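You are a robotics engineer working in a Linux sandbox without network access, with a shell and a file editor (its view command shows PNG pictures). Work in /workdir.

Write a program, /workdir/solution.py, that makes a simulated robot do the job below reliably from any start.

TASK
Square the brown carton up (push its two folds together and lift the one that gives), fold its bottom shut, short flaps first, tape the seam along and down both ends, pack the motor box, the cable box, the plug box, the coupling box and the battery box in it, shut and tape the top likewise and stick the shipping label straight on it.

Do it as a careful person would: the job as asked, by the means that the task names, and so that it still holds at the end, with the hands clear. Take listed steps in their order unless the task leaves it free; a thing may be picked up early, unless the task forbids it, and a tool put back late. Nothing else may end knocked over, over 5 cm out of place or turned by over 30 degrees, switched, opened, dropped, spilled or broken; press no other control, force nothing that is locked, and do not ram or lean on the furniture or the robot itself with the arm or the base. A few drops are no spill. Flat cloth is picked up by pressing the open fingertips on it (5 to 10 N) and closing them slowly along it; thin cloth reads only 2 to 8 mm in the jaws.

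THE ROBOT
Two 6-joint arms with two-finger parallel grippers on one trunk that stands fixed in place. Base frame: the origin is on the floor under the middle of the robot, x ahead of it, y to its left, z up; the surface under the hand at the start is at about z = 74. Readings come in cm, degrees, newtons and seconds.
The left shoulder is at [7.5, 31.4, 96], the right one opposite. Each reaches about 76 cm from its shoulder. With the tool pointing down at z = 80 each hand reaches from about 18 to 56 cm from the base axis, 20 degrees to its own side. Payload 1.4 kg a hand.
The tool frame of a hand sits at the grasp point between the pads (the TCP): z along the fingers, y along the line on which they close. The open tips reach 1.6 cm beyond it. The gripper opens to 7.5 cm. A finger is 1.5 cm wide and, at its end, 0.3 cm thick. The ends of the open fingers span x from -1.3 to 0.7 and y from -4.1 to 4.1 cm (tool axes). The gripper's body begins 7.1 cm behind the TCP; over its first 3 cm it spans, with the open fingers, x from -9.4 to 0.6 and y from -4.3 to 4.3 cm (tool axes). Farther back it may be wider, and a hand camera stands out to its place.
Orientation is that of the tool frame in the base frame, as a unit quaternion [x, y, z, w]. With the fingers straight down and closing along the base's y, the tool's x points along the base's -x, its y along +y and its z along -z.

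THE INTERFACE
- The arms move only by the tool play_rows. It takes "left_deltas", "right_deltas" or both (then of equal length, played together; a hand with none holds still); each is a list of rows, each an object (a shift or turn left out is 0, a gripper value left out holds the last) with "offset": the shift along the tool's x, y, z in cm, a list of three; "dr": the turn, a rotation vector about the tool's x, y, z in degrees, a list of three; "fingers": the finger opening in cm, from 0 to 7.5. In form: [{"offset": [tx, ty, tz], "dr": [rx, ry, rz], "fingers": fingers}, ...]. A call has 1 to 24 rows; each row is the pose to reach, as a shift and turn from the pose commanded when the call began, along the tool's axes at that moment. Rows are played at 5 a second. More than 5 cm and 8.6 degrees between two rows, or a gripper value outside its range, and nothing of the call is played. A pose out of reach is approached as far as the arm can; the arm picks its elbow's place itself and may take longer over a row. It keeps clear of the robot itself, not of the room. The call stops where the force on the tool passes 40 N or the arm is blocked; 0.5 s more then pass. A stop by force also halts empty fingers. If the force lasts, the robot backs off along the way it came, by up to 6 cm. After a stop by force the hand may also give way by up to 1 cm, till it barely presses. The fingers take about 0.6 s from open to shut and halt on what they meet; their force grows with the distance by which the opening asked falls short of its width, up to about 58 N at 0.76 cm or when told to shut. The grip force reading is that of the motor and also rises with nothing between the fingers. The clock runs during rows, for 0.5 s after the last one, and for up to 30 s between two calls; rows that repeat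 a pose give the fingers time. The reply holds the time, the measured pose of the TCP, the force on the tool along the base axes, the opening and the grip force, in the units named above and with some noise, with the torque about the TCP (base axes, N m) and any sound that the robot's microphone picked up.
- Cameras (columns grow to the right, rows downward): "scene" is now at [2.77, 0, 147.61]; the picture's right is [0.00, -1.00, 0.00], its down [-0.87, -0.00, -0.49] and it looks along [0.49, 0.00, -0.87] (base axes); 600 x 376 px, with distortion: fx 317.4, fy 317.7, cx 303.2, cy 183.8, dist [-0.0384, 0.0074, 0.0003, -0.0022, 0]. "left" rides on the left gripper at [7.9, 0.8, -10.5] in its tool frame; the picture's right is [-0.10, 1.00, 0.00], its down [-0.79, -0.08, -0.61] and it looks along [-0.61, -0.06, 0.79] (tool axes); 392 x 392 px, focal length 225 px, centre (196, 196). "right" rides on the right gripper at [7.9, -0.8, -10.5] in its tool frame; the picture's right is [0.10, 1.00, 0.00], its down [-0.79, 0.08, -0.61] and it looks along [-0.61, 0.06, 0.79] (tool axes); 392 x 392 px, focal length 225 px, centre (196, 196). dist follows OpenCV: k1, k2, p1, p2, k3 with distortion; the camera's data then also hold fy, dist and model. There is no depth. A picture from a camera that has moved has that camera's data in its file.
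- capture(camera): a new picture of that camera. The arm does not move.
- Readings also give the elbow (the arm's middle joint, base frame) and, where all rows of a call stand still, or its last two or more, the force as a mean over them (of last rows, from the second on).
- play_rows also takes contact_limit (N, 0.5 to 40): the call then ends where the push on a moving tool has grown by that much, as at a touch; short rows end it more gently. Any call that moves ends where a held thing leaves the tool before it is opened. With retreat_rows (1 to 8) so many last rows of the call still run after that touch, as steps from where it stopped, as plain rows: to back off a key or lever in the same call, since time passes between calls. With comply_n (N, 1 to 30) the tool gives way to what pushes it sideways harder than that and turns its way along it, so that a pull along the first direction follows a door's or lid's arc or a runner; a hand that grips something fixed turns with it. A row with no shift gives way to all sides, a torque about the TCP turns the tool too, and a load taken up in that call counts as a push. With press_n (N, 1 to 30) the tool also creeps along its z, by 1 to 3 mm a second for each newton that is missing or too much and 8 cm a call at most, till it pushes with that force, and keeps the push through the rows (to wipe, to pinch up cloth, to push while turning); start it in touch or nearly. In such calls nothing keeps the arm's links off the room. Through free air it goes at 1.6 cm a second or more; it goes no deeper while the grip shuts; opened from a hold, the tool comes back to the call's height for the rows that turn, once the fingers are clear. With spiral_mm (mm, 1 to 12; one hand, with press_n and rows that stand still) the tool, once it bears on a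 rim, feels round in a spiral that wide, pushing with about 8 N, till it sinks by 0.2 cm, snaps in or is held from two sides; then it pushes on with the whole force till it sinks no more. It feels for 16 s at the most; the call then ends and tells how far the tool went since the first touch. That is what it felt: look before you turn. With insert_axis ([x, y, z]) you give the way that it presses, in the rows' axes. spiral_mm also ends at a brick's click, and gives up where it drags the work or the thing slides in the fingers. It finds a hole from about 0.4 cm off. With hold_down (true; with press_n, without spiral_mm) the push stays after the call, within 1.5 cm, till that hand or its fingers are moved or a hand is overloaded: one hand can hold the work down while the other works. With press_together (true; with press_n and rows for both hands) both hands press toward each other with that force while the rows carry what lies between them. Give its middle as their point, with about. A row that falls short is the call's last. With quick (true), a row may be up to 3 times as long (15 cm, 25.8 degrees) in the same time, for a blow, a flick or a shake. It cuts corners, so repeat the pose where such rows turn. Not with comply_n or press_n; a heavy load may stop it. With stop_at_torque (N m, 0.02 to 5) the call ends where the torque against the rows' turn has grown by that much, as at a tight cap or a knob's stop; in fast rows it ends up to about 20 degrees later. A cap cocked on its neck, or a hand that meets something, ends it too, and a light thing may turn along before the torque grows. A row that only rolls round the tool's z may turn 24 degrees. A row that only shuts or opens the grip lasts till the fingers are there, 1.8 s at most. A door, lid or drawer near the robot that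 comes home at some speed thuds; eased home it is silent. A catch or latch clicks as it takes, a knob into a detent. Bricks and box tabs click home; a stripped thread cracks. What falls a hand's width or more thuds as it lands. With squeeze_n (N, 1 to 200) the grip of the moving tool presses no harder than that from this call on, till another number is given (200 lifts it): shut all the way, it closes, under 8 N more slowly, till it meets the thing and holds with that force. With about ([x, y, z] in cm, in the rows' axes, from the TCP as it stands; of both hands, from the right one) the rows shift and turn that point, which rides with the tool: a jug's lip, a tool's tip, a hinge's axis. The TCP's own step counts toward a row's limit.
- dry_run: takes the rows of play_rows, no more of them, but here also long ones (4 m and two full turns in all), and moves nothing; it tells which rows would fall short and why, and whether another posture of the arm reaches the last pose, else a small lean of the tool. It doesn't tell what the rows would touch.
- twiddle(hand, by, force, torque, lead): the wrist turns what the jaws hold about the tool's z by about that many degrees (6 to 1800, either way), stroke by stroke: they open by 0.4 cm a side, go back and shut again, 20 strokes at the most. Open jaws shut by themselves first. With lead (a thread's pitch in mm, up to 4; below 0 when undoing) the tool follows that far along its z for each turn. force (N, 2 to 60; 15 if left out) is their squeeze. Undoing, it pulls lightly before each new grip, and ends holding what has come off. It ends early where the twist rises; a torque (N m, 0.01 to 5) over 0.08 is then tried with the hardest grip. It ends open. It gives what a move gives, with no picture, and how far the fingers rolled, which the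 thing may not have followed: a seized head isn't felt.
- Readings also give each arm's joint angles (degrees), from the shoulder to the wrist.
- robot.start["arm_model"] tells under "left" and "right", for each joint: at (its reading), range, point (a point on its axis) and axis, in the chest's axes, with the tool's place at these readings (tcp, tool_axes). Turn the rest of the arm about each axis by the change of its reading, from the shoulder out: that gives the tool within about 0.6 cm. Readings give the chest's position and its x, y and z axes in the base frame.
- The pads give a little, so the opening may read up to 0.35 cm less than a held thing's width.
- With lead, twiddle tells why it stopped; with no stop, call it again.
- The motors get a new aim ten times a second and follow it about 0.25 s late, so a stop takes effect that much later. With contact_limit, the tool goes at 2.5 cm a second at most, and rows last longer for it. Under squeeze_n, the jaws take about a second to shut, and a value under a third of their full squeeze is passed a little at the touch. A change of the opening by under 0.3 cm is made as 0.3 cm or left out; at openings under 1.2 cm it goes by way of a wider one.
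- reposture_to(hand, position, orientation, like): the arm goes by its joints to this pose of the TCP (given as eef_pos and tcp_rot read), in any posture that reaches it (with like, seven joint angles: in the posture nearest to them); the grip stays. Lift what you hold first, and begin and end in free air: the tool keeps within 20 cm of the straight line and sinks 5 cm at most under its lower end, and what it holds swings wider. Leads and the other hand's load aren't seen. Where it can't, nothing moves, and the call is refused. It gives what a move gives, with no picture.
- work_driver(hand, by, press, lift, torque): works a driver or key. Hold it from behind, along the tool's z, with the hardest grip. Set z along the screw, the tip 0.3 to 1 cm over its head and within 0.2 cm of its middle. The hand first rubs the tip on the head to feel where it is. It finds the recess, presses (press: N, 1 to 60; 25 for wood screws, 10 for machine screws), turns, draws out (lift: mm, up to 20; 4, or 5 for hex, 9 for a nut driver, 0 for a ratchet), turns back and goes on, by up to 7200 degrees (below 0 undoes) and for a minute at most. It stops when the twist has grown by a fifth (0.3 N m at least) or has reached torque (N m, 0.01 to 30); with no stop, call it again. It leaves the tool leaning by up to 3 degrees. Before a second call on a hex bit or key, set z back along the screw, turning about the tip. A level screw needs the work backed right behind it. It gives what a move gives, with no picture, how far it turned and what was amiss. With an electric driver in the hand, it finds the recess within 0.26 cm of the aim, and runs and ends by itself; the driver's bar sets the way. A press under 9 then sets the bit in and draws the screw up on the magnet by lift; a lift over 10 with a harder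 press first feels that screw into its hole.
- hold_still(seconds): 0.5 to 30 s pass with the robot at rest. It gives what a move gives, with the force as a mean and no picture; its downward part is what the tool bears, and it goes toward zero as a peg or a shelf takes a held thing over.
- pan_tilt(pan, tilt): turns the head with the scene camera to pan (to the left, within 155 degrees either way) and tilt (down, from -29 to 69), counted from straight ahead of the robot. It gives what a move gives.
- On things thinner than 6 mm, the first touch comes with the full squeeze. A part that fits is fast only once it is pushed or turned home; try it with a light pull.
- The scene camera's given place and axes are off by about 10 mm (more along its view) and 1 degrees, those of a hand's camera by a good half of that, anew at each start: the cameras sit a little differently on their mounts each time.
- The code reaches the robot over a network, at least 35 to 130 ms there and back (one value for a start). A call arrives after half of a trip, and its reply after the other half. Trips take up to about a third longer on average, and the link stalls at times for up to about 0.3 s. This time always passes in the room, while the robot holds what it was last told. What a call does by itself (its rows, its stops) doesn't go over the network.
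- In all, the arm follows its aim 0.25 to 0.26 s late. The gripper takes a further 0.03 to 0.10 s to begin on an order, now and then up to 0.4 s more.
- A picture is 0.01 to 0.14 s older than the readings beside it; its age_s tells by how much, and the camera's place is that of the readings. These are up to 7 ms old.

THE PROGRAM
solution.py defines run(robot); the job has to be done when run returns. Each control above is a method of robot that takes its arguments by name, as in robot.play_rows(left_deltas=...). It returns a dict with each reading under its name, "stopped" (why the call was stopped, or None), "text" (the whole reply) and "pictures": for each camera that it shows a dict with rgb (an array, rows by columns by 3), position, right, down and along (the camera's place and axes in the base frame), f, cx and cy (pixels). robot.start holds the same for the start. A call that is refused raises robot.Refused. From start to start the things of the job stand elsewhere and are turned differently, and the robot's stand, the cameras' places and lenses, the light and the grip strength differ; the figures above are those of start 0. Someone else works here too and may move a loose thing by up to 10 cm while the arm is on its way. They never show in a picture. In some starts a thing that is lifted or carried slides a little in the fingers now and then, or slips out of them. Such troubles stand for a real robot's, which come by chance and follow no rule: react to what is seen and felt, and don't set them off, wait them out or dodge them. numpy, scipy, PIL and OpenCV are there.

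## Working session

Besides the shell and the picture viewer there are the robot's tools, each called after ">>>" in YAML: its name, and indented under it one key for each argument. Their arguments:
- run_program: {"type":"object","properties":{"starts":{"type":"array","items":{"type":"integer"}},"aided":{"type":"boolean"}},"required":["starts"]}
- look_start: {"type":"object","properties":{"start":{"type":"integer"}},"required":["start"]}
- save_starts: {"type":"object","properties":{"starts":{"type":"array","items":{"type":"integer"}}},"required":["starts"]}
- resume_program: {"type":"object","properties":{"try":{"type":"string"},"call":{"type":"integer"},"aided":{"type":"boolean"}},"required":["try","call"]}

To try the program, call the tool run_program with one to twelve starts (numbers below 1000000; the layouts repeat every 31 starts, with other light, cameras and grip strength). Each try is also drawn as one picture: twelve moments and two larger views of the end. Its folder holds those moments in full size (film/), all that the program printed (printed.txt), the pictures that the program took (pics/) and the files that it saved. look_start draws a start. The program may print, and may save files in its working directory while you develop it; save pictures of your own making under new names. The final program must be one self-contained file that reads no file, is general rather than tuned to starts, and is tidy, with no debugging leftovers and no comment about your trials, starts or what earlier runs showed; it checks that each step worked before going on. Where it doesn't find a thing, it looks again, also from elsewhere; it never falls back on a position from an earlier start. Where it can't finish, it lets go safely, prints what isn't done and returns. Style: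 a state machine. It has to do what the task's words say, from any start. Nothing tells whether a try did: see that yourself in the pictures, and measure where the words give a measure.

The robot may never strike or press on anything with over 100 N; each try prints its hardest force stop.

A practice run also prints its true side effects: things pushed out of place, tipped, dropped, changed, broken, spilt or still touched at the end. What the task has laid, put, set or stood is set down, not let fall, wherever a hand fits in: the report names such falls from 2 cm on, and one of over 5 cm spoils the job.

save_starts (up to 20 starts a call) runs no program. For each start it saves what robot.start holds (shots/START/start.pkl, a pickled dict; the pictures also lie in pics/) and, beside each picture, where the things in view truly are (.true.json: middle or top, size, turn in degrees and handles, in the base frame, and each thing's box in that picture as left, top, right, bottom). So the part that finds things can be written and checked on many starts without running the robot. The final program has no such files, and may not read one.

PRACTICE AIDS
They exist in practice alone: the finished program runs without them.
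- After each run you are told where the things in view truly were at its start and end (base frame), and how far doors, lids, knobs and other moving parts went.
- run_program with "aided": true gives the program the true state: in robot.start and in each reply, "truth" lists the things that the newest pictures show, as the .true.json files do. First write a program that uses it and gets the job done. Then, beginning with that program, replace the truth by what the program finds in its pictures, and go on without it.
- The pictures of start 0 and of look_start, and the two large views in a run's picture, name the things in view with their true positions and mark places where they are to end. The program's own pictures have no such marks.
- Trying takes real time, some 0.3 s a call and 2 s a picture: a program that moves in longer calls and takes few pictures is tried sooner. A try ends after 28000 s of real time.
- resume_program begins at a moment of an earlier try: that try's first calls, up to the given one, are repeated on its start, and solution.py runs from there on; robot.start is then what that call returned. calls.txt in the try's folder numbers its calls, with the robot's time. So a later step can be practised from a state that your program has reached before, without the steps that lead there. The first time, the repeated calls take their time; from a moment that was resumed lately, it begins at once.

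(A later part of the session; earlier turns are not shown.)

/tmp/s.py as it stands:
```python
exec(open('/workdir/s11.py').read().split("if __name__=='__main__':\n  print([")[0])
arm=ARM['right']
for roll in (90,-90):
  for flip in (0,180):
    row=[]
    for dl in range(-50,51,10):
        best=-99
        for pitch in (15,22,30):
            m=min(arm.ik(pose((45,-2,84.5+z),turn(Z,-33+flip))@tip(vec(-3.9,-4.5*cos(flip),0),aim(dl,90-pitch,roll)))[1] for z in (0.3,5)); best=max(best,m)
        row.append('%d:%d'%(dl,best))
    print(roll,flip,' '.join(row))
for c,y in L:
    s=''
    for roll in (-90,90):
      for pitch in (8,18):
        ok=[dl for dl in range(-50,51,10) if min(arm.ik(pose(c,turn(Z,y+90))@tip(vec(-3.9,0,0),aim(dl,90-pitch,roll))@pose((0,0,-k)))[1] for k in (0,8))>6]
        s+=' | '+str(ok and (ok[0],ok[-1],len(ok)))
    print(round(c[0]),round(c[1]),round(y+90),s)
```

```bash
cd /workdir && cat new/eyes.py; cat nt.py s24.py
```

```text
class Eyes:
    """Finds the things of the job by laying their outlines on the edges in pictures."""
    CARD = "brown tape"
    HEAD_TILT = 58

    def __init__(self, rig):
        self.rig = rig
        self.seat = {h: inv(rig.now[h]) @ Picture(rig.robot.start["pictures"][h]).T for h in HANDS}
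        self.mount = {name: np.eye(4) for name in ("scene",) + HANDS}
        self.table = None

    def capture(self, name):
        """A picture with its camera's true pose; one from a hand also holds the joints' readings."""
        rig = self.rig
        pic = Picture(rig.robot.capture(camera=name)["pictures"][name])
        if name in HANDS:
            pic.readings = rig.arm[name].ik(pic.T @ inv(self.seat[name]))[0]
            pic.hand = rig.arm[name].fk(pic.readings + rig.bias[name])
            pic.T = pic.hand @ self.seat[name]
        pic.T = pic.T @ self.mount[name]
        return pic

    def viewpoints(self, hand, target, count, near=27, far=46):
        """Joint angles, as unlike as may be, at which the hand's camera looks down at the target past the fingers."""
        rig = self.rig
        Q = rig.room.random.uniform((-60, -35, 30, -30, 35, -100), (55, 60, 150, 80, 135, 100), (120000, 6))
        _, tcp, R = rig.arm[hand].frames(Q)
        line = target - tcp - R @ self.seat[hand][:3, 3]
        way = np.linalg.norm(line, axis=1)
        ahead = R @ self.seat[hand][:3, :3] @ unit((0, -0.3, 1))
        Q = Q[((ahead * line).sum(1) > cos(13) * way) & (way > near) & (way < far) & (line[:, 2] < -0.6 * way)]
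        Q = Q[rig.gauge(hand, 7.5, alone=False)(Q).min((1, 2)) > 3] if len(Q) else Q
        if not len(Q):
            return []
        chosen = [Q[np.argmin(np.abs(Q - np.median(Q, 0)).sum(1))]]
        while len(chosen) < count:
            chosen.append(Q[np.argmax(np.linalg.norm((Q[:, None] - chosen) * Room.WEIGHT ** 0.5, axis=2).min(1))])
        return chosen

    def views(self, hand, target, count):
        """Pictures of the target from the hand's camera, each from elsewhere."""
        rig = self.rig
        ahead = self.viewpoints(hand, target, count)
        while ahead:
            rig.travel({hand: ahead.pop(int(np.argmin([np.abs(q - rig.goal[hand]).sum() for q in ahead])))}, {hand: 7.5})
            rig.wait(0.5)
            yield self.capture(hand)

    def seek(self, find, what, hand, places):
        """What find gives for a picture from the head or, failing that, for one of these places from the hand."""
        for pic in itertools.chain([self.capture("scene")], *(self.views(hand, vec(x, y, TABLE + 3), 2) for x, y in places)):
            found = find(pic)
            if found is not None:
                return found
        raise Trouble("the %s is not to be seen" % what)

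    def calibrate(self):
        """Measure how the cameras sit and how far the joints lie from their readings, on views of the flat carton."""
        rig = self.rig
        rig.read(rig.robot.pan_tilt(pan=0, tilt=self.HEAD_TILT))
        rig.wait(0.5)
        first = self.capture("scene")
        place = self.flat_carton(first)
        if place is None:
            raise Trouble("the flat carton is not to be seen")
        pics = []
        for h in HANDS:
            pics += [(h, pic) for pic in self.views(h, vec(*place[:2], TABLE), 7)]
            rig.park(h)
        last = self.capture("scene")
        again = self.flat_carton(last)
        if again is None or np.abs(again - place).max() > 0.5:
            raise Trouble("the carton was moved while it was measured")

        def draw(x):
            points = corners(lying_blocks((*x[:3], 2)))
            bias, mount = ({h: x[i + 12 * k:i + 12 * k + 6] for k, h in enumerate(HANDS)} for i in (9, 15))
            return ([pic.project(points, pic.T @ nudge(x[3:9])) for pic in (first, last)]
                    + [pic.project(points, rig.arm[h].fk(pic.readings + bias[h]) @ self.seat[h] @ nudge(mount[h])) for h, pic in pics])
        sights = [(pic, "brown", "table") for pic in [first, last] + [pic for _, pic in pics]]
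        arm = (0.7, 0.7, 0.7, 2.5, 2.5, 3.5, 0.6, 0.6, 0.9, 0.4, 0.4, 0.3)
        x, misfits = fit(draw, sights, (*place[:3], *np.zeros(30)), (4, 4, 3, 1.2, 1.2, 2, 1.2, 1.2, 1.2) + arm * 2, (40, 40, 30, 20, 12, 8, 5, 4, 3, 3))
        if np.mean([len(m) > 50 and np.median(np.abs(m)) < 1.5 for m in misfits]) < 0.7:
            raise Trouble("the views of the carton do not agree")
        self.mount["scene"] = self.mount["scene"] @ nudge(x[3:9])
        for h, values in zip(HANDS, x[9:].reshape(2, 12)):
            rig.correct(h, values[:6])
            self.mount[h] = nudge(values[6:])
        return vec(*x[:3], 2)

    def flat_carton(self, pic):
        """Place, yaw and corner angle of the flat carton, in a picture whose camera is known only roughly."""
        for px in pic.patches("brown", 2000):
            (x, y), sides, angle = cv2.minAreaRect(pic.on_level(px, TABLE + 0.8)[:, :2].astype(np.float32))
            if 35 < max(sides) < 48 and 22 < min(sides) < 33:
                yaw = wrap(angle + 90 * (sides[0] > sides[1]), 180)
                return vec(x - 8.5 * sin(yaw), y + 8.5 * cos(yaw), yaw, 2)
        return None

    def surroundings(self, pic):
        """Note the table's outline, and give blocks for the white board that stands at its back."""
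        self.table = cv2.convexHull(pic.on_level(pic.patches("table")[0], TABLE)[:, :2].astype(np.float32))
        for px in pic.patches("white", 2500):
            p = pic.on_level(px, TABLE)
            foot = p[p[:, 0] < np.percentile(p[:, 0], 1) + 8]
            if foot[:, 0].min() > 55:
                x, (low, high) = np.percentile(foot[:, 0], 3), np.percentile(foot[:, 1], (0, 100))
                return [block(pose((x + 12, (low + high) / 2, TABLE + 15)), (24, high - low, 30))]
        return []

    def inside_table(self, p):
        return cv2.pointPolygonTest(self.table, (float(p[0]), float(p[1])), True)

    def middles(self, pic, colours, height, areas):
        """Where on the table the patches of these colours lie whose size, in square cm, is within the given range."""
        for px in pic.patches(colours):
            p = pic.on_level(px.mean(0), height)
            area = len(px) * (apply(inv(pic.T), p)[2] / pic.f[0]) ** 2
            if areas[0] < area < areas[1] and self.inside_table(p) > -2:
                yield p[:2]

    def carton(self, pic, shape, guess, spread):
        """The values of the carton's shape: near the guess or, failing that, wherever its colour is."""
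        sight = (pic, self.CARD, "table white dark")
        found = match(sight, shape, [guess], spread, (20, 14, 9, 6, 4, 3, 2, 2), 0.7)
        if found is None:
            middle = corners(shape(guess)).mean((0, 1))
            guesses = [vec(*(guess[:2] + p - middle[:2]), guess[2] + yaw, *guess[3:])
                       for p in self.middles(pic, self.CARD, middle[2], (200, 2000)) for yaw in (0, -25, 25, -50, 50)]
            found = match(sight, shape, guesses, spread, (20, 14, 9, 6, 4, 3, 2, 2), 0.6)
        return found

    def box(self, pic, name, near=None):
        """The pose and size of a box on the table, on its base or on a side; with near, only about there."""
        size, colour = BOXES[name]
        sight = (pic, colour + " white", "table")
        if near is not None:
            B, size = near
            values = match(sight, lambda v: [block(box_pose(v, size), size)], [(*B[:2, 3], bearing(B[:3, 0]))], (1, 1, 8), (14, 9, 6, 4, 3, 2), 0.6)
            return None if values is None else (box_pose(values, size), size)
        face = size[0] * size[1]
        middles = list(self.middles(pic, colour, TABLE + 0.7 * size[2], (0.25 * face, 3 * face)))
        for least, sizes in ((0.8, [size]), (0.55, sorted(set(itertools.permutations(size)), key=lambda s: s != size))):
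            found = []
            for s in (s for s in sizes if s[0] >= s[1] or s == size):
                values = match(sight, lambda v: [block(box_pose(v, s), s)], [(*p, yaw) for p in middles for yaw in range(0, 180, 30)],
                               (2, 2, 25), (6, 5, 4, 3, 2, 2), least)
                if values is not None:
                    px = pic.project(corners([block(box_pose(values, s), s)]))
                    found.append((agreement(sight, px) + 0.1 * (s == size), box_pose(values, s), s))
            if found:
                return max(found, key=lambda f: f[0])[1:]
        return None

    def gun(self, pic, near=None):
        """The pose of the tape gun on the table; with near, only about there."""
        if near is None:
            middles = list(self.middles(pic, "red", GUN_HEIGHT + 2, (8, 70)))
            pairs = [(hub, bearing(hub - handle) - bearing(HUB - HANDLE)) for hub, handle in itertools.permutations(middles, 2)
                     if 9 < np.linalg.norm(hub - handle) < 16]
            guesses = [(*(hub - (turn(Z, yaw) @ HUB)[:2]), yaw) for hub, yaw in pairs]
        else:
            guesses = [(*near[:2, 3], bearing(near[:3, 0]))]
        values = match((pic, "red", "table tape brown orange"), lambda v: red_parts(flat(*v, GUN_HEIGHT)), guesses, (1.5, 1.5, 6), (14, 9, 6, 4, 3, 2), 0.55)
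        return None if values is None else flat(*values, GUN_HEIGHT)

    def label(self, pic):
        """The pose of the label on its feeder."""
        guesses = [(*p, yaw) for p in self.middles(pic, "white", LABEL_HEIGHT, (35, 130)) for yaw in (0, -30, 30, -60, 60)]
        values = match((pic, "white", "dark table"), lambda v: [block(flat(*v, LABEL_HEIGHT), LABEL)], guesses, (2, 2, 20), (8, 6, 4, 3, 2, 2), 0.6)
        return None if values is None else flat(*values, LABEL_HEIGHT)

    def held(self, hand, shape, colours, ground, grip):
        """The tool's pose in the frame of what it holds, which may have slid along the pads or turned between them."""
        pic = self.capture(hand)
        guesses = [(0, 0, 0, 0, angle, 0) for angle in (0, -8, 8)]
        values = match((pic, colours, ground), lambda v: shape(pic.hand @ nudge(v) @ inv(grip)), guesses,
                       (0.6, 0.15, 0.4, 0.7, 5, 0.7), (30, 20, 12, 8, 5, 3, 3), 0.4)
        return None if values is None else grip @ inv(nudge(values))
import json, pickle, glob, time, warnings
for _f in ('kin','room','see','model','rig','eyes'): exec(compile(open('/workdir/new/%s.py'%_f).read(),_f,'exec'))
np.set_printoptions(precision=2, suppress=True, linewidth=170)
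def loadp(png):
    d=json.load(open(png[:-4]+'.json')); d['rgb']=cv2.imread(png)[...,::-1]; return Picture(d)
def overlay(pic,px,S=3,im=None,col=(255,0,255)):
    im=cv2.resize(pic.rgb[...,::-1],None,fx=S,fy=S,interpolation=cv2.INTER_CUBIC) if im is None else im
    ends,t,n=pic.outline(px,2)
    for p in between(px,ends,t): cv2.circle(im,tuple(int(round(v)) for v in (p+0.5)*S-0.5),1,col,-1)
    return im
_st=pickle.load(open('/workdir/shots/17/start.pkl','rb'))
ARM={h:Arm(_st['arm_model'][h],np.array(_st['chest position'])) for h in HANDS}
from nt import *
class R:
    class Refused(Exception): pass
    def __init__(s,st,data,pick): s.start=st; s.data=data; s.q={h:[d for d in data if d['name']==h] for h in HANDS}; s.q={h:[v[i] for i in pick] for h,v in s.q.items()}; s.q['scene']=[data[0]]*9
    def capture(s,camera): return dict(pictures={camera:s.q[camera].pop(0)['pic']})
    def pan_tilt(s,**k): return {}
    def hold_still(s,**k): return {}
Rig.travel=Rig.park=lambda *a,**k:None
for run in ('063_start48','063_start33'):
  st,data=pickle.load(open(f'runs/{run}/calib.pkl','rb')); T={}
  for d in data: T.update({t['name']:t for t in d['truth']})
  for pick in (range(0,14,2),range(1,14,2)):
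    rig=Rig(R(st,data,pick)); rig.goal={h:Rig.PARKED for h in HANDS}; e=Eyes(rig); t0=time.time(); p=e.calibrate(); print(run,p,'%.1fs'%(time.time()-t0),rig.bias['left'],rig.bias['right'])
    t0=time.time(); pic=e.capture('scene'); b=e.surroundings(pic); s=''
    for n in BOXES:
        B,size=e.box(pic,n); t=T[n+' box']; s+='%s %s %.0f%s; '%(n[:3],(B[:2,3]-t['centre'][:2]),wrap(bearing(B[:3,0])-t['yaw']-90*(size[0]<size[1]),180),'' if size==BOXES[n][0] else size)
    G=e.gun(pic); L=e.label(pic); t=T['red tape gun']; u=T['shipping label']
    print('  ',s,'gun',G[:2,3]-t['centre'][:2],round(bearing(G[:3,0])-t['yaw'],1),'label',L[:2,3]-u['centre'][:2],round(wrap(bearing(L[:3,0])-u['yaw']-90),1),'%.1fs'%(time.time()-t0))
  print(b[0][0][:3,3],b[0][1],e.table[:,0].min(0),e.table[:,0].max(0),T['carton leaflet'])
```

```bash
cd /workdir && ls exp src && cat exp/sq.py && cat exp/pk.py
```

```text
exp:
e1.py
e10.py
e11.py
e12.py
e13.py
e14.py
e15.py
e16.py
e17.py
e18.py
e19.py
e2.py
e20.py
e21.py
e22.py
e23.py
e24.py
e25.py
e26.py
e27.py
e28.py
e29.py
e3.py
e30.py
e31.py
e32.py
e33.py
e34.py
e4.py
e5.py
e6.py
e7.py
e8.py
e9.py
pk.py
sq.py
ta.py
tp.py

src:
dev.py
kin.py
plan.py
rig.py
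def square(g, C, shift=10):
    lean=lambda a: tool(vec(0,sin(a),-cos(a)), -X)
    P = lambda y,z,a: C@tip(vec(0,y,z),lean(a))
    R = C[:3,:3]
    goto(g,{'left':0,'right':0},left=P(13.5,8,-28),right=P(-30.5,8,0))
    g.follow({'left':[P(13.5,1.5,-28)],'right':[P(-30.5,1.5,0)]},step=1.5)
    g.follow({'left':[P(13.5,0.2,-28)],'right':[P(-30.5,0.2,0)]},step=0.5,push={'left':-1*Z,'right':-1*Z})
    g.follow({'left':[P(12.3,0.2,-28)],'right':[P(-28.8,0.3,0)]},step=0.5,push={'left':R@vec(0,-4,-1),'right':R@vec(0,4,0)})
    def at(*steps):
        L,Rr,FL,FR=[],[],[],[]
        for th,f,s,dep,rl,al,ar in steps:
            A=vec(0,12.3-rl*cos(th),0.2+rl*sin(th)); r=17-dep*(th>90); B=vec(0,-11.8-r*cos(th)-0.15*dep,r*sin(th)-dep*(th<=90)-0.3); d=R@unit(A-B)*f
            L.append(P(A[1]-s,A[2],-al)); Rr.append(P(B[1]-s,B[2],ar)); FL.append(-d-(2*Z if rl==0 else 0*Z)); FR.append(d)
        g.follow({'left':L,'right':Rr},step=1.2,deg=4,push={'left':FL,'right':FR}); state(g,th)
    at((9,10,0,0,0,28,0),(9,22,0,0,0,28,0)); carton(g)
    at((20,10,0,0,0,28,0),(32,6,0,0,0,28,0),(45,4,0,0.5,0,28,0),(60,3,0,1.5,0,28,0),(75,3,0,2.5,0,28,0)); carton(g)
    at((80,2,0,2.5,1.5,30,0),(90,2,shift,2.5,2,36,0)); carton(g)
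    at((105,3,shift,3,4,52,10),(120,3,shift,3,5,62,20),(137,6,shift,3,6,68,25)); carton(g)
    g.robot.hold_still(seconds=3)
    at((120,1,shift,3,5,62,20),(100,0,shift,3,5,62,10)); carton(g)
    g.follow({'left':[pose(R@vec(0,5,2))@g.goal['left']],'right':[pose(R@vec(0,-9,0))@g.goal['right']]},step=1)

def flip(g, c, half, z0, z1, squeeze=7, to=None, rad=16, span=0):
    """c: centre xy; squeeze along y"""
    side={'left':1,'right':-1}; to=c if to is None else to
    def Q(h,p,ang,gap,p0,a,cam):
        s=side[h]; R=turn(Y,ang+p0)@tool(vec(cos(a),-s*sin(a),0), -Z)
        return tip(p+Y*s*(half+gap),R)
    p0=vec(*c,z0); p1=vec(*to,z1)
    top=74+rad+1.5
    path=[(vec(*c,z0+2),0),(vec(*c,top-1),20),(vec(*(np.add(c,to)/2),top),50),(vec(*to,top),70),(p1+Z*1,90)]
    m,best=max((min(g.arm[h].ik(Q(h,p,an,gp,*o))[1] for h in HANDS for p,an,gp in [(p0,0,3),(p0,0,0),(p1,90,4),(p1,90,0)]+[(*x,0) for x in path]),o) for o in [(k,a,cam) for k in range(20,50,3) for a in (36,42) for cam in (1,)])
    print('flip',m,best)
    P=lambda h,p,ang,gap=0: Q(h,p,ang,gap,*best)
    goto(g,{h:span for h in HANDS},**{h:P(h,p0+4*Z,0,4) for h in HANDS})
    g.follow({h:[P(h,p0,0,3),P(h,p0,0,0)] for h in HANDS},step=1,push={h:[NONE,-side[h]*squeeze*Y] for h in HANDS}); state(g,'hold'); carton(g)
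    g.follow({h:[P(h,p,an) for p,an in path] for h in HANDS},step=1.5,deg=5); state(g,'over'); carton(g)
    g.follow({h:[P(h,p1-0.3*Z,90)] for h in HANDS},step=0.5)
    g.follow({h:[P(h,p1-0.3*Z,90,0.3),P(h,p1,90,4)] for h in HANDS},step=1,push={h:NONE for h in HANDS}); state(g,'let go')
def hang(g, p0, half, top, p1, squeeze=6, a=38, spin=(60,100), show=True):
    side={'left':1,'right':-1}
    def P(h,p,ang,gap=0):
        s=side[h]; return tip(p+Y*s*(half+gap),turn(Y,ang)@tool(vec(cos(a),-s*sin(a),0), -Z))
    def tilt(tag):
        if show: F=tframe(g,False); print(tag,'up',F[:3,2],'x',F[:3,0],'c',F[:3,3],'grip',apply(inv(F),g.tip('left')),apply(inv(F),g.tip('right')),g.tth)
    s0,s1=spin
    goto(g,{h:0 for h in HANDS},**{h:P(h,p0+3*Z,s0,3) for h in HANDS})
    g.follow({h:[P(h,p0,s0,1.5),P(h,p0,s0,0),P(h,p0,s0,0)] for h in HANDS},step=1,push={h:[NONE,NONE,-side[h]*squeeze*Y] for h in HANDS}); tilt('hold')
    for t in (0.33,0.66,1):
        p=p0+(p1-p0)*t; p[2]=p0[2]+(top-p0[2])*t
        g.follow({h:[P(h,p,s0+(s1-s0)*t)] for h in HANDS},step=1,deg=5); tilt(t)
    g.follow({h:[P(h,p1+0.3*Z,s1)] for h in HANDS},step=0.7); tilt('down')
    g.follow({h:[P(h,p1,s1,0.3),P(h,p1,s1,4)] for h in HANDS},step=1,push={h:NONE for h in HANDS}); tilt('free')
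def fold2(g, c, half, zh, angles, r=6.0, tag=''):
    side={'left':1,'right':-1}
    def P(h,phi):
        s=side[h]; a=np.interp(phi,(0,90,140),(58,35,22))
        p=vec(c[0],c[1]+s*half,zh)+r*vec(0,-s*sin(phi),cos(phi))+0.3*vec(0,s*cos(phi),sin(phi))
        return tip(p,tool(vec(0,-s*sin(a),-cos(a)),s*Y))
    print(tag,[round(g.arm[h].ik(P(h,a))[1]) for h in HANDS for a in angles])
    return P
def crease(g, c, out, half, zh, top, leans, r=6.0, f=3.0, hold=5, extra=0, psi={'left':0,'right':0}):
    """both hands fold two opposite flaps; out: direction to the left hand's flap"""
    def P(h,phi):
        o=SIDE[h]*out; a=np.interp(phi,*leans)
        p=vec(c[0],c[1],zh)+o*half+r*(Z*cos(phi)-o*sin(phi))+0.25*(o*cos(phi)+Z*sin(phi))
        o=turn(Z,psi[h])@o
        return tip(p,tool(-o*sin(a)-Z*cos(a),o))
    N=lambda h,phi: -(SIDE[h]*out*cos(phi)+Z*sin(phi))*f*min(1,phi/40+0.2)
    goto(g,{h:0 for h in HANDS},**{h:pose(SIDE[h]*4*out)@P(h,0) for h in HANDS})
    g.follow({h:[P(h,-3)] for h in HANDS},step=1.5)
    for lo,hi in ((0,top/2),(top/2,top)):
        A=np.linspace(lo,hi,6)
        g.follow({h:[P(h,b) for b in A] for h in HANDS},step=1,push={h:[N(h,b) for b in A] for h in HANDS}); state(g,hi); carton(g)
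    if extra: g.follow({h:[P(h,top)] for h in HANDS},push={h:N(h,top)*(1+extra/f) for h in HANDS})
    g.robot.hold_still(seconds=hold); carton(g)
    g.follow({h:[P(h,b) for b in np.linspace(top,0,8)[1:]] for h in HANDS},step=2,push={h:NONE for h in HANDS})
    g.follow({h:[pose(SIDE[h]*4*out+2*Z)@g.goal[h]] for h in HANDS})
def yaw(g,F,angle,to):
    c=F[:3,3]; h='left'
    Rz=lambda a: pose(c+(vec(*to,c[2])-c)*a/angle,turn(Z,a))@pose(-c)
    y=F[:3,0]*np.sign(F[1,0]); x=np.cross(y,Z)
    T=pose(c-8.7*x+9*y+10.5*Z,tool(-y*cos(38)-Z*sin(38),-Z))
    g.travel({'right':PARK,'left':pose(7*y)@T},{h:5})
    g.follow({h:[T]},step=1.5); g.grip({h:0},4)
    g.follow({h:[Rz(a)@up(T,0.4) for a in np.linspace(0,angle,10)]},step=1.5,deg=4)
    g.grip({h:4}); g.follow({h:[g.goal[h]@pose(vec(0,0,-7))]})
GUNBALLS=np.array([(3,0.75,0,6.2),(9.5,-2.5,0,3.2),(13.7,-4.3,0,3.3),(-4,-1.6,0,2),(-8,-1.6,0,1.6),(-11,-1.6,0,1.6),(-14.3,-1.6,0,1.6)])
def hold_gun(g,GR,w=4.5):
    h='right'; B=inv(GR); g.holding='red tape gun'; g.room.things.pop('red tape gun',None)
    g.room.held[h]=np.column_stack([apply(B,GUNBALLS[:,:3]),GUNBALLS[:,3]]); g.load[h]=(w,apply(B,vec(2.5,0,0))); g.point[h]=apply(B,ROLLER); g.GR=GR
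def free_gun(g):
    h='right'; g.holding=''; g.room.held[h]=np.zeros((0,4)); g.load[h]=(0,NONE); g.point[h]=TIP
def take_gun(g):
    h='right'; g.travel({'right':PARK,'left':PARK}); G0=gun(g); world(g,False)
    GR=grasp(90,-6.5); T=G0@GR
    g.travel({h:up(T,9)},{h:5.5}); g.follow({h:[T]},step=1.5); state(g,'at',[h]); g.grip({h:0},4); hold_gun(g,GR)
    g.follow({h:[up(T,4)]},step=1); state(g,'lift',[h]); gun(g)
    G1=pose(vec(38,-40,76.9),turn(Z,55)); T=G1@GR
    g.follow({h:[up(T,4),up(T,0.2)]},step=1.5); state(g,'down',[h]); free_gun(g); g.grip({h:5.5},3); g.follow({h:[up(T,10)]})
    G1=gun(g); world(g,False); GR=grasp(75,-5.5,True,1.2); T=G1@GR
    g.travel({h:T@pose((0,0,-8))}); g.follow({h:[T]},step=1.5); state(g,'at',[h]); g.grip({h:0},4); hold_gun(g,GR); print(g.opening)
    g.follow({h:[up(T,10)]},step=1); state(g,'lift',[h]); gun(g); g.capture(h)
def noise(g):
    if 'heard' in g.reply: print('   >>',g.reply['heard'])
def gun_true(g):
    """true gun pose, roll about the handle line from the readings"""
    g.capture('scene'); t=g.truth.get('red tape gun')
    if not t: g.capture('right'); t=g.truth['red tape gun']
    G=g.now['right']@inv(g.GR); c=vec(*t['centre']); d=unit(t['handles'][0]-c); d0=G[:3,:3]@unit(vec(-9.3,-1.7,0))
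    w=np.cross(d0,d); return pose(c,turn(w,math.degrees(math.asin(np.linalg.norm(w))))@G[:3,:3])
def score(g,h,Ts,opening=0,skip=('carton',)):
    r=[g.arm[h].ik(T) for T in Ts]; Q=np.array([q for q,_ in r]); m=min(m for _,m in r)
    c=g.gauge(h,opening,skip,alone=True)(Q).min()
    return min(m,25)+4*min(c,2.5), round(m), round(c,1)
def put_gun(g):
    h='right'; T=pose(vec(38,-40,76.9),turn(Z,55))@g.GR
    g.travel({h:up(T,8)}); g.follow({h:[up(T,0.2)]},step=1.2); free_gun(g); g.grip({h:5.5},3); g.follow({h:[T@pose((0,0,-8))]}); gun(g)
def hang2(g,a,half,p0,p1,top,spin=40,squeeze=6,lean=38):
    f=np.cross(a,Z)
    def P(h,p,ang,gap=0):
        s=SIDE[h]; return tip(p+a*s*(half+gap),turn(a,ang)@tool(f*cos(lean)-s*a*sin(lean),-Z))
    hi=vec(*p1[:2],top); s0={}
    for h in HANDS:
        sc,s0[h]=max((score(g,h,[P(h,p0+3*Z,k,3),P(h,p0,k),P(h,hi,k),P(h,hi,k+spin),P(h,p1,k+spin),P(h,p1,k+spin,4)],skip=('carton','table','trunk')),k) for k in range(0,120,5)); print(h,sc,s0[h])
    def tilt(tag):
        F=tframe(g,False); print(tag,'up',F[:3,2],'x',F[:3,0],'c',F[:3,3],'grip',apply(inv(F),g.tip('left')),apply(inv(F),g.tip('right')))
    g.travel({h:P(h,p0+3*Z,s0[h],3) for h in HANDS},{h:0 for h in HANDS})
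    g.follow({h:[P(h,p0,s0[h],1.5),P(h,p0,s0[h]),P(h,p0,s0[h])] for h in HANDS},step=1,push={h:[NONE,NONE,-SIDE[h]*squeeze*a] for h in HANDS}); tilt('hold')
    for t in (0.33,0.66,1):
        g.follow({h:[P(h,p0+(hi-p0)*t,s0[h])] for h in HANDS},step=1,deg=5); tilt(t)
    g.follow({h:[P(h,hi,s0[h]+spin)] for h in HANDS},step=1,deg=5); tilt('spun')
    g.follow({h:[P(h,p1+0.3*Z,s0[h]+spin)] for h in HANDS},step=0.7); tilt('down')
    g.follow({h:[P(h,p1,s0[h]+spin,0.3),P(h,p1,s0[h]+spin,4)] for h in HANDS},step=1,push={h:NONE for h in HANDS}); tilt('free')
def box(g,n,cam='scene'):
    g.capture(cam); t=g.truth[n+' box']; return pose(t['centre'],turn(Z,t['yaw'])),vec(*t['size'])
def drag(g,n,lean,roll,f,dist=8,beyond=0.7):
    h='left'; B,size=box(g,n); d=unit((B[:3,3]-g.arm[h].base)*(1,1,0)); p=B[:3,3]+Z*(size[2]/2-max(0,beyond)/math.tan(math.radians(lean)))+d*(beyond+(size[:2]/2/(np.abs(d@B[:3,:2])+1e-6)).min())
    R=tool(d*sin(lean)-Z*cos(lean),-d)@turn(Z,roll); P=lambda a,z: tip(p+d*a+Z*z,R)
    g.travel({h:P(0,3)},{h:0}); g.follow({h:[P(0,0.3),P(0,0.1)]},step=1,push={h:[NONE,-f*Z]})
    g.follow({h:[P(-dist,0.1)]},step=1); state(g,'drag',[h]); g.follow({h:[P(-dist,0.3),P(-dist,4)]},push={h:NONE},step=1)
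    B2,_=box(g,n); print(n,'moved',B2[:3,3]-B[:3,3],g.truth[n+' box']['yaw'],g.truth[n+' box']['tilt'])
def box_grip(size,k,lean,off=0):
    R=turn(Z,90*k)@tool(vec(sin(lean),0,-cos(lean)),-X)
    return pose(turn(Z,90*k)@vec(off,0,max(size[2]-1.0,1.6*cos(lean)+0.7)-size[2]/2),R)
SLOT={'battery':(9,-3.6,1),'plug':(6.8,3.6,0),'coupling':(3.6,-3.6,0),'motor':(-4.6,3.6,0),'cable':(-5.3,-3.6,0)}
def carry(g,n,B,size,GR,goal,over):
    h='left'; k=int(abs(GR[0,1])>0.7); w=size[1-k]; T=B@GR; g.room.things.pop(n+' box',None)
    g.travel({h:T@pose((0,0,-6))},{h:min(7.5,w+2.5)}); g.follow({h:[T]},step=1.5); g.settle([h]); state(g,'at',[h]); g.grip({h:0},4,squeeze_n=20)
    g.room.held[h]=np.array([(*apply(inv(GR),vec(x,0,0)),3) for x in np.linspace(-1,1,3)*max(0,size[0]/2-2.5)])
    g.follow({h:[up(T@pose((0,0,-4)),3)]},step=1.5); print(n,'open',g.opening[h]); 
    g.travel({h:over[0]@GR}); g.follow({h:[P@GR for P in over[1:]]+[up(goal@GR,1)]},step=1.5); g.settle([h]); g.follow({h:[goal@GR]},step=0.5); state(g,'set',[h])
    g.grip({h:w+0.8},3); g.room.held[h]=np.zeros((0,4)); g.follow({h:[P@GR for P in over[::-1]]},step=2)
def pack(g,n,depth=0):
    h='left'; F=world(g); B,size=box(g,n); x=F[:3,0]*np.sign(F[0,0]); C=pose(vec(*F[:2,3],74.8),np.column_stack([x,np.cross(Z,x),Z]))
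    sx,sy,k0=SLOT[n]; best=[]
    for k in (k0,k0+2):
        for lean in {'battery':(30,35),'plug':(20,25,30),'coupling':(5,10,15,20),'motor':(-10,-5,0),'cable':(-10,-5,0)}[n]:
            for off in ((0,2) if size[0]>10 else (0,)):
                GR=box_grip(size,k,lean,off); w=size[1-k%2]
                for j in ((4-k)%4,):
                    S=lambda x,y,z: C@pose((x,y,z+size[2]/2),turn(Z,90*j))
                    over=[C@pose((0,0,21+size[2]/2),turn(Y,-max(0,20-lean))@turn(Z,90*j)),S(sx*0.3,0,14),S(sx*0.6,sy*0.5,7),S(sx,sy,4.8)]
                    a=score(g,h,[B@GR,B@GR@pose((0,0,-6))],w+2,skip=('table',n+' box','trunk')); b=score(g,h,[P@GR for P in over+[S(sx,sy,0)]],0,skip=('table','trunk'))
                    best.append((min(a[0],b[0])+0.01*b[0],k,lean,off,j,a,b,GR,S(sx,sy,0),over))
    best.sort(key=lambda r:-r[0]); print(n,best[0][:7])
    if best[0][0]<0:
        opts=[]
        for k in range(4):
            if size[1-k%2]>6.1: continue
            for lean in (0,20,30,40,50):
                GR=box_grip(size,k,lean); a=score(g,h,[B@GR,B@GR@pose((0,0,-6))],size[1-k%2]+2,skip=('table',n+' box','trunk'))
                for x,y in ((48,30),(45,45)):
                    S=pose((x,y,74+size[2]/2),turn(Z,10+90*k0))@pose(NONE,turn(Z,90*((k-k0)//2*2)))
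                    b=score(g,h,[S@GR,up(S@GR,6)],size[1-k%2]+2,skip=('table',n+' box','trunk')); opts.append((min(a[0],b[0]),k,lean,GR,S,[up(S,5)]))
        opts.sort(key=lambda r:-r[0]); print('stage',opts[0][:3]); carry(g,n,B,size,*opts[0][3:]); g.travel({h:PARK})
        if isinstance(g.robot.start,dict) and type(g.robot).__name__=='Mock': g.robot.truth[n+' box'].update(centre=opts[0][4][:3,3],yaw=rotvec(opts[0][4][:3,:3])[2])
        return pack(g,n,depth+1) if depth<1 else None
    carry(g,n,B,size,*best[0][7:]); g.travel({h:PARK}); F=world(g)
    if n+' box' in g.truth: B,_=box(g,n); print('  ->',apply(inv(C),B[:3,3]),rotvec(C[:3,:3].T@B[:3,:3]),g.truth[n+' box']['tilt'])
def level(F):
    x=unit(F[:3,0]*(1,1,0))*np.sign(F[0,0]); return pose(F[:3,3],np.column_stack([x,np.cross(Z,x),Z]))
def bring(g,F,to,ang,lift=0.4,push=0):
    h='left'; C=level(F); D=pose(vec(*to,C[2,3]),turn(Z,ang))
    GR=pose((-2,8.7,11.3),tool(vec(sin(30),0,-cos(30)),-X))
    g.travel({h:C@GR@pose((0,0,-6))},{h:5}); g.follow({h:[C@GR]},step=1.5); g.grip({h:0},4,squeeze_n=200)
    g.follow({h:[up(blend(C,D,t)@GR,lift) for t in np.linspace(0,1,6)]},step=1.5,deg=4); state(g,'moved',[h])
    g.grip({h:4}); g.follow({h:[g.goal[h]@pose(vec(0,0,-7))]})
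    if type(g.robot).__name__=='Mock':
        for t in g.robot.truth.values():
            for k in ('centre','top','pivot'):
                if k in t and 'carton' in t['name']: t[k]=apply(D@inv(C),t[k])
```

```bash
cd /workdir && cat exp/tp.py exp/ta.py; for f in e25 e28 e31 e32; do echo "#### $f"; cat exp/$f.py; done
```

```text
def aim(heading,lean,roll=0):
    d=turn(Z,heading)@X; return tool(d*sin(lean)-Z*cos(lean),-d*cos(lean)-Z*sin(lean))@turn(Z,roll)
HINGE={'far':(vec(12.15,0,4.5),X),'near':(vec(-12.15,0,4.5),-X),'right':(vec(0,-8.7,4.9),-Y),'left':(vec(0,8.7,4.9),Y)}
def flap_path(C,flap,keys,angles,f,along=0):
    """keys: (angle, r, heading, lean, roll)"""
    p,o=HINGE[flap]; K=np.array(keys,float); T,F=[],[]
    for a in angles:
        r,hd,lean,roll=(np.interp(a,K[:,0],K[:,i]) for i in range(1,5)); n=o*cos(a)+Z*sin(a)
        T.append(C@tip(p+r*(Z*cos(a)-o*sin(a))+0.25*n+along*np.cross(Z,o),aim(hd,lean,roll))); F.append(-C[:3,:3]@n*f*np.clip(a/40+0.2,0,1))
    return T,F
def fold1(g,h,C,flap,keys,top,f=3,hold=3):
    T,F=flap_path(C,flap,keys,np.linspace(-3,top,9),f); o=C[:3,:3]@HINGE[flap][1]
    print(h,flap,score(g,h,T))
    g.travel({h:pose(3*o)@T[0]},{h:0}); g.follow({h:T},step=1.2,push={h:F}); state(g,'top',[h]); g.robot.hold_still(seconds=hold); carton(g)
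    T,F=flap_path(C,flap,keys,np.linspace(top,50,4)[1:],0)
    g.follow({h:T+[up(T[-1],5)]},step=2,push={h:NONE}); world(g)
def apart(g,L,R,op=(0,0)):
    QL=np.array([g.angles('left',T) for T in L]); QR=np.array([g.angles('right',T) for T in R])
    return g.room.gauge('left',op[0],g.room.balls('right',QR,op[1]))(QL)[...,-1].min(1)
def regrip_gun(g):
    h='right'; G1=gun(g); world(g,False); GR=grasp(75,-5.5,True,1.2); T=G1@GR
    g.travel({h:T@pose((0,0,-8))},{h:5.5}); g.follow({h:[T]},step=1.5); g.grip({h:0},4,squeeze_n=200); hold_gun(g,GR); print(g.opening)
    g.follow({h:[up(T,10)]},step=1)
def tape(g,C,ztop):
    h='right'; s=-C[:3,0]; n=C[:3,1]; top=vec(*C[:2,3],ztop); S=pose(top,np.column_stack([s,np.cross(Z,s),Z]))
    G=lambda ds,dz,gam: gunpose(top+s*ds+Z*dz,s,gam)@g.GR
    def go(*steps):
        ok=g.follow({h:[G(*x[:3]) for x in steps]},step=1,deg=3,push={h:[s*x[3]+Z*x[4] for x in steps]}); hd=sounds(g)
        T=inv(S)@gun_true(g); t=g.truth.get('brown carton inside')
        print(steps[-1],'roller',apply(inv(S),g.tip(h)),'true',apply(T,ROLLER),'%.0f'%math.degrees(math.atan2(-T[2,0],T[0,0])),hd,t and (t['top'],t['yaw']))
        if not ok: raise Trouble('stopped')
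    print([round(g.arm[h].ik(G(*x))[1]) for x in ((-17,-4,92),(-13.5,2,92),(-4,1,100),(4,1,120),(11,1,148),(13.5,-5.5,150),(21,0,125))])
    g.travel({h:G(-17,-4.5,92)}); g.settle([h]); GR=inv(gun_true(g))@g.now[h]; print(gap(GR,g.GR),rotvec(g.GR[:3,:3].T@GR[:3,:3])); hold_gun(g,GR)
    L=lambda z,ds=7: tip(top+s*ds+Z*z,tool(-s*cos(55)-Z*sin(55),-Z))
    g.travel({'left':L(8)},{'left':7.5}); g.follow({'left':[L(4),L(0.1),L(0)]},step=1,push={'left':[NONE,-8*Z,-14*Z]}); state(g,'hold'); carton(g)
    go((-15,-5.3,92,0,0),(-13.6,-5.3,92,0,0),(-13.5,-5.3,92,6,0))
    go((-13.5,-1.5,92,6,2),(-13.5,0.5,92,5,2),(-13.0,1.8,94,3,2),(-11.5,1.8,96,1,0),(-11.5,1.25,96,2,-7))
    go((-8,1.25,100,2,-8),(-3,1.25,100,2,-8)); carton(g)
    g.follow({'left':[L(0),L(5),pose(n*14)@L(7)]},push={'left':NONE},step=2); g.grip({'left':0},1); carton(g)
    go((4,1.25,120,1,-8),(11,1.25,148,0,-7))
    L=lambda ds,dn,z: tip(top+ds*s+dn*n+Z*z,tool(vec(0,-sin(55),-cos(55)),-Z))
    g.travel({'left':L(-3,8,4)}); g.follow({'left':[L(-1,1,1.5),L(-1,1,0.2),L(-1,1,0)]},step=1,push={'left':[NONE,NONE,-14*Z]}); state(g)
    go((12.3,1.25,150,0,-5),(13.3,0.6,150,-1,-3),(13.5,-1.5,150,-2,-1),(13.5,-1.8,150,-7,0))
    go((13.5,-5.5,150,-8,-1))
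    go((13.5,-5.5,150,0,0),(17,-5.5,143,0,0),(23,-4,120,0,0))
    g.follow({'left':[up(g.goal['left'],5)]},push={'left':NONE})
#### e25
def run(robot):
    g = Rig(robot); g.room.things['trunk']=[block(pose((4,0,82)),(24,84,14)),block(pose((-5,0,120)),(8,8,70))]
    F=world(g); C=level(F); print(C[:3,3],rotvec(C[:3,:3])); a=C[:3,0]
    K={'right':('far',[(0,7,105,40,90),(60,6,105,20,90),(118,6,105,10,90)]),'left':('near',[(0,6.5,0,60,0),(80,6,0,45,0),(118,6,0,35,0)])}
    def both(A,f=4):
        P={h:flap_path(C,*K[h],A,f) for h in HANDS}; print('apart',apart(g,P['left'][0],P['right'][0]))
        g.follow({h:P[h][0] for h in HANDS},step=1,push={h:P[h][1] for h in HANDS}); state(g,A[-1]); carton(g)
    g.travel({h:pose(-SIDE[h]*3*a)@flap_path(C,*K[h],[0],0)[0][0] for h in HANDS},{h:0 for h in HANDS})
    both(np.linspace(-3,40,4)); both(np.linspace(50,116,5),3); g.robot.hold_still(seconds=3)
    both(np.linspace(100,50,3),0); g.follow({h:[up(g.goal[h],5)] for h in HANDS})
    C=level(world(g)); g.travel({'left':PARK})
    R=tool(X*sin(48)-Z*cos(48),Z)
    P=lambda z: C@tip(vec(6.6,-3.0,4.7+z),R)
    print(score(g,'right',[P(0),P(6)]))
    g.travel({'right':P(7)},{'right':0}); g.point['right']=vec(-4.8,0,-2.5)
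    g.follow({'right':[P(3),P(-0.3)]},step=1,push={'right':[NONE,-3*Z]}); state(g,'both',['right']); carton(g)
    g.follow({'right':[P(-2.8),P(-2.8)]},step=1,push={'right':[-7*Z,-14*Z]}); state(g,'both',['right']); carton(g)
    keys=[(0,7,-50,60,0),(90,7,-50,45,0)]
    T,Fs=flap_path(C,'left',keys,np.linspace(-3,58,5),7); print(score(g,'left',T),apart(g,T,[P(-2.8)]*5))
    g.travel({'left':pose(C[:3,1]*3)@T[0]},{'left':0}); g.follow({'left':T},step=1.2,push={'left':Fs}); state(g,'55'); carton(g); g.capture('left')
    g.follow({'right':[P(3),P(11)]},push={'right':NONE},step=1.5); carton(g); g.point['right']=TIP
    T,Fs=flap_path(C,'left',keys,np.linspace(58,90,4),7); g.follow({'left':T},step=1.2,push={'left':Fs}); g.follow({'left':T[-1:]},push={'left':-14*Z}); C=level(world(g))
    keys2=[(0,7,90,60,0),(90,7,90,42,0)]
    T,Fs=flap_path(C,'right',keys2,np.linspace(-3,92,8),7); print(score(g,'right',T),apart(g,[g.goal['left']]*8,T))
    g.travel({'right':pose(-C[:3,1]*3)@T[0]}); g.follow({'right':T},step=1.2,push={'right':Fs}); 
    g.follow({h:[g.goal[h]] for h in HANDS},push={h:-10*Z for h in HANDS}); g.robot.hold_still(seconds=3); carton(g)
    A=np.linspace(92,20,5)
    g.follow({'left':flap_path(C,'left',keys,A,0)[0],'right':flap_path(C,'right',keys2,A,0)[0]},push={h:NONE for h in HANDS},step=2)
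    g.follow({h:[pose(SIDE[h]*4*C[:3,1]+2*Z)@g.goal[h]] for h in HANDS}); world(g)
#### e28
def run(robot):
    g = Rig(robot); g.room.things['trunk']=Room(g.arm).things['trunk']
    C=level(world(g)); a=C[:3,0]; n=C[:3,1]
    P=lambda z,lean=49: C@tip(vec(7.8,3.6,4.7+z),aim(0,lean,5))
    g.travel({'left':P(8)},{'left':0}); g.point['left']=vec(3,0,-3)
    g.follow({'left':[P(4)]},step=1); g.settle(['left'])
    g.follow({'left':[P(0),P(-2.2),P(-2.2)]},step=1,push={'left':[-3*Z,-9*Z,-13*Z]}); state(g,'both',['left']); carton(g)
    keys=[(0,7.5,90,65,0),(90,7,90,45,0)]
    T,Fs=flap_path(C,'right',keys,[-3,8,20,35,48,60],7.5,5); Fs=[unit(f)*k for f,k in zip(Fs,(0,4,7.5,7.5,7.5,7.5))]; print(score(g,'right',T),apart(g,[P(-2.2)]*6,T))
    g.travel({'right':pose(-n*3)@T[0]},{'right':0}); g.follow({'right':T[:1]}); g.settle(['right']); state(g,'pre',['right'])
    dry(g,'right',*[pose(n*k)@T[-1] for k in range(0,9)])
    for i in (slice(1,3),slice(3,6)):
        ok=g.follow({'right':T[i]},step=1.2,push={'right':Fs[i]}); state(g,'55'); carton(g)
        if not ok: return
    g.follow({'left':[P(-1),P(4),pose(n*3)@P(10)]},push={'left':NONE},step=1.5); carton(g); g.point['left']=TIP
    T2,Fs=flap_path(C,'right',keys,np.linspace(70,90,3),7,5); g.follow({'right':T2},step=1.2,push={'right':Fs}); g.follow({'right':T2[-1:]},push={'right':-14*Z}); C=level(world(g))
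    keys2=[(0,7.5,-50,65,0),(90,7,-50,45,0)]
    T,Fs=flap_path(C,'left',keys2,[-3,8,20,35,50,65,80,91],7.5,1); Fs=[unit(f)*k for f,k in zip(Fs,(0,4)+(7.5,)*6)]; print(score(g,'left',T),apart(g,T,[g.goal['right']]*8))
    g.travel({'left':pose(n*3)@T[0]}); g.follow({'left':T[:1]}); g.settle(['left']); ok=g.follow({'left':T[1:]},step=1.2,push={'left':Fs[1:]}); state(g,'shut'); carton(g)
    if not ok: return
    g.follow({h:[g.goal[h]] for h in HANDS},push={h:-10*Z for h in HANDS}); g.robot.hold_still(seconds=3); carton(g)
    A=np.linspace(92,20,5)
    g.follow({'left':flap_path(C,'left',keys2,A,0,1)[0],'right':flap_path(C,'right',keys,A,0,5)[0]},push={h:NONE for h in HANDS},step=2)
    g.follow({h:[pose(SIDE[h]*4*C[:3,1]+2*Z)@g.goal[h]] for h in HANDS}); world(g)
#### e31
def lab(g,tag,cam='scene'):
    g.capture(cam); t=g.truth.get('shipping label'); print(tag,t and [t[k] for k in ('centre','yaw','tilt','foot_top_z')],sounds(g))
def run(robot):
    g = Rig(robot); h='right'; world(g); t=g.truth['shipping label']; L=pose(t['centre'],turn(Z,t['yaw']+90))
    g.room.things['carton']=[block(pose((44.9,-1.1,79.2),turn(Z,-35)),(24.7,17.8,10.6))]
    g.room.things['feeder']=[block(L@pose((2.6,0,-3.8)),(11,11,7.5))]
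    T=L@tip(vec(-3.9,0,-0.6),aim(10,68,-90))
    g.travel({'left':view(g,'left',vec(58,-33,81),vec(0,1,0.35),28,(196,60)),h:pose((-5,0,1))@T},{h:5.5}); g.follow({h:[pose((-3.5,0,0))@T]},step=1); g.settle([h]); lab(g,'pre',h)
    g.follow({h:[T]},step=1); g.settle([h]); state(g,'at',[h]); lab(g,'at',h); g.capture('left'); g.grip({h:0},4); print(g.opening); lab(g,'shut')
    for k in (2,5,8):
        g.follow({h:[pose((-k,0,0.8*k))@T]},step=1); state(g,k,[h]); lab(g,k); g.capture('left')
    g.capture(h)
#### e32
def lab(g,tag,C,cam='scene'):
    g.capture(cam); t=g.truth.get('shipping label'); print(tag,t and [apply(inv(C),t['centre']),t['yaw'],t['tilt'],t['foot_top_z']],sounds(g),'F',g.force['right'],g.force['left'])
def run(robot):
    g = Rig(robot); h='right'; C=pose((44.9,-1.1,84.5),turn(Z,-35))
    g.room.held[h]=np.array([(0,0,z,3.5) for z in (4,8)])
    P=lambda x,z,lean=72: C@tip(vec(x,-4.5,z),aim(7,lean,-90))
    print([round(g.arm[h].ik(P(*x))[1]) for x in ((-3,9),(-3,4.5),(-3.9,1),(-9,3))])
    L=lambda x,z,y=-4.5: C@tip(vec(x,y,z),aim(-60,42,0))
    print([round(g.arm['left'].ik(L(*x))[1]) for x in ((4.5,5),(4.5,0),(-1,0),(-5,0))],apart(g,[L(4.5,0),L(1,0),L(-1,0)],[P(-3.9,1)]*3))
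    g.travel({'left':view(g,'left',apply(C,vec(0,-4.5,1)),C[:3,:3]@vec(0.2,1,0.5),28,(196,80))})
    g.travel({h:P(-3,9)}); g.settle([h]); lab(g,'over',C); g.capture('left')
    g.follow({h:[P(-3,4.5)]},step=0.7); lab(g,'4.5',C); g.capture('left')
    g.follow({h:[P(-3.6,2.5),P(-3.9,0.8)]},step=0.7); lab(g,'0.8',C); g.capture('left')
    g.room.held[h]=np.zeros((0,4)); g.travel({'left':L(4.5,4)},{'left':0}); g.follow({'left':[L(4.5,0.5),L(4.5,0)]},step=1,push={'left':[NONE,-6*Z]}); lab(g,'press',C)
    g.follow({'left':[L(0.5,0)]},step=1); lab(g,'wiped',C)
    g.grip({h:1.2},3); lab(g,'open',C); g.capture(h)
    g.follow({h:[P(-6,1.0)]},step=0.7); lab(g,'out2',C)
    g.follow({h:[P(-9,1.5),P(-9,4)]},step=1); lab(g,'out',C); g.capture(h); g.capture('left')
```

```bash
cd /workdir && python3 s24.py 2>&1 | tail -20; ls runs | tail -20
```

```text
063_start48 [39.45  8.13 -0.55  2.  ] 2.7s [ 0.09  0.09 -1.11  0.42  0.41 -1.6 ] [-0.73  0.04  0.32 -1.32 -0.85 -4.75]
Traceback (most recent call last):
  File "/workdir/s24.py", line 16, in <module>
    B,size=e.box(pic,n); t=T[n+' box']; s+='%s %s %.0f%s; '%(n[:3],(B[:2,3]-t['centre'][:2]),wrap(bearing(B[:3,0])-t['yaw']-90*(size[0]<size[1]),180),'' if size==BOXES[n][0] else size)
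    ^^^^^^
TypeError: cannot unpack non-iterable NoneType object
047_start48
048_start48
049_start48
050_start48
051_start48
052_start48
053_start48
054_start48
055_start48
056_start48
057_start48
058_start48
059_start48
060_start48
061_start48
062_start48
063_start33
063_start36
063_start48
064_start48
```

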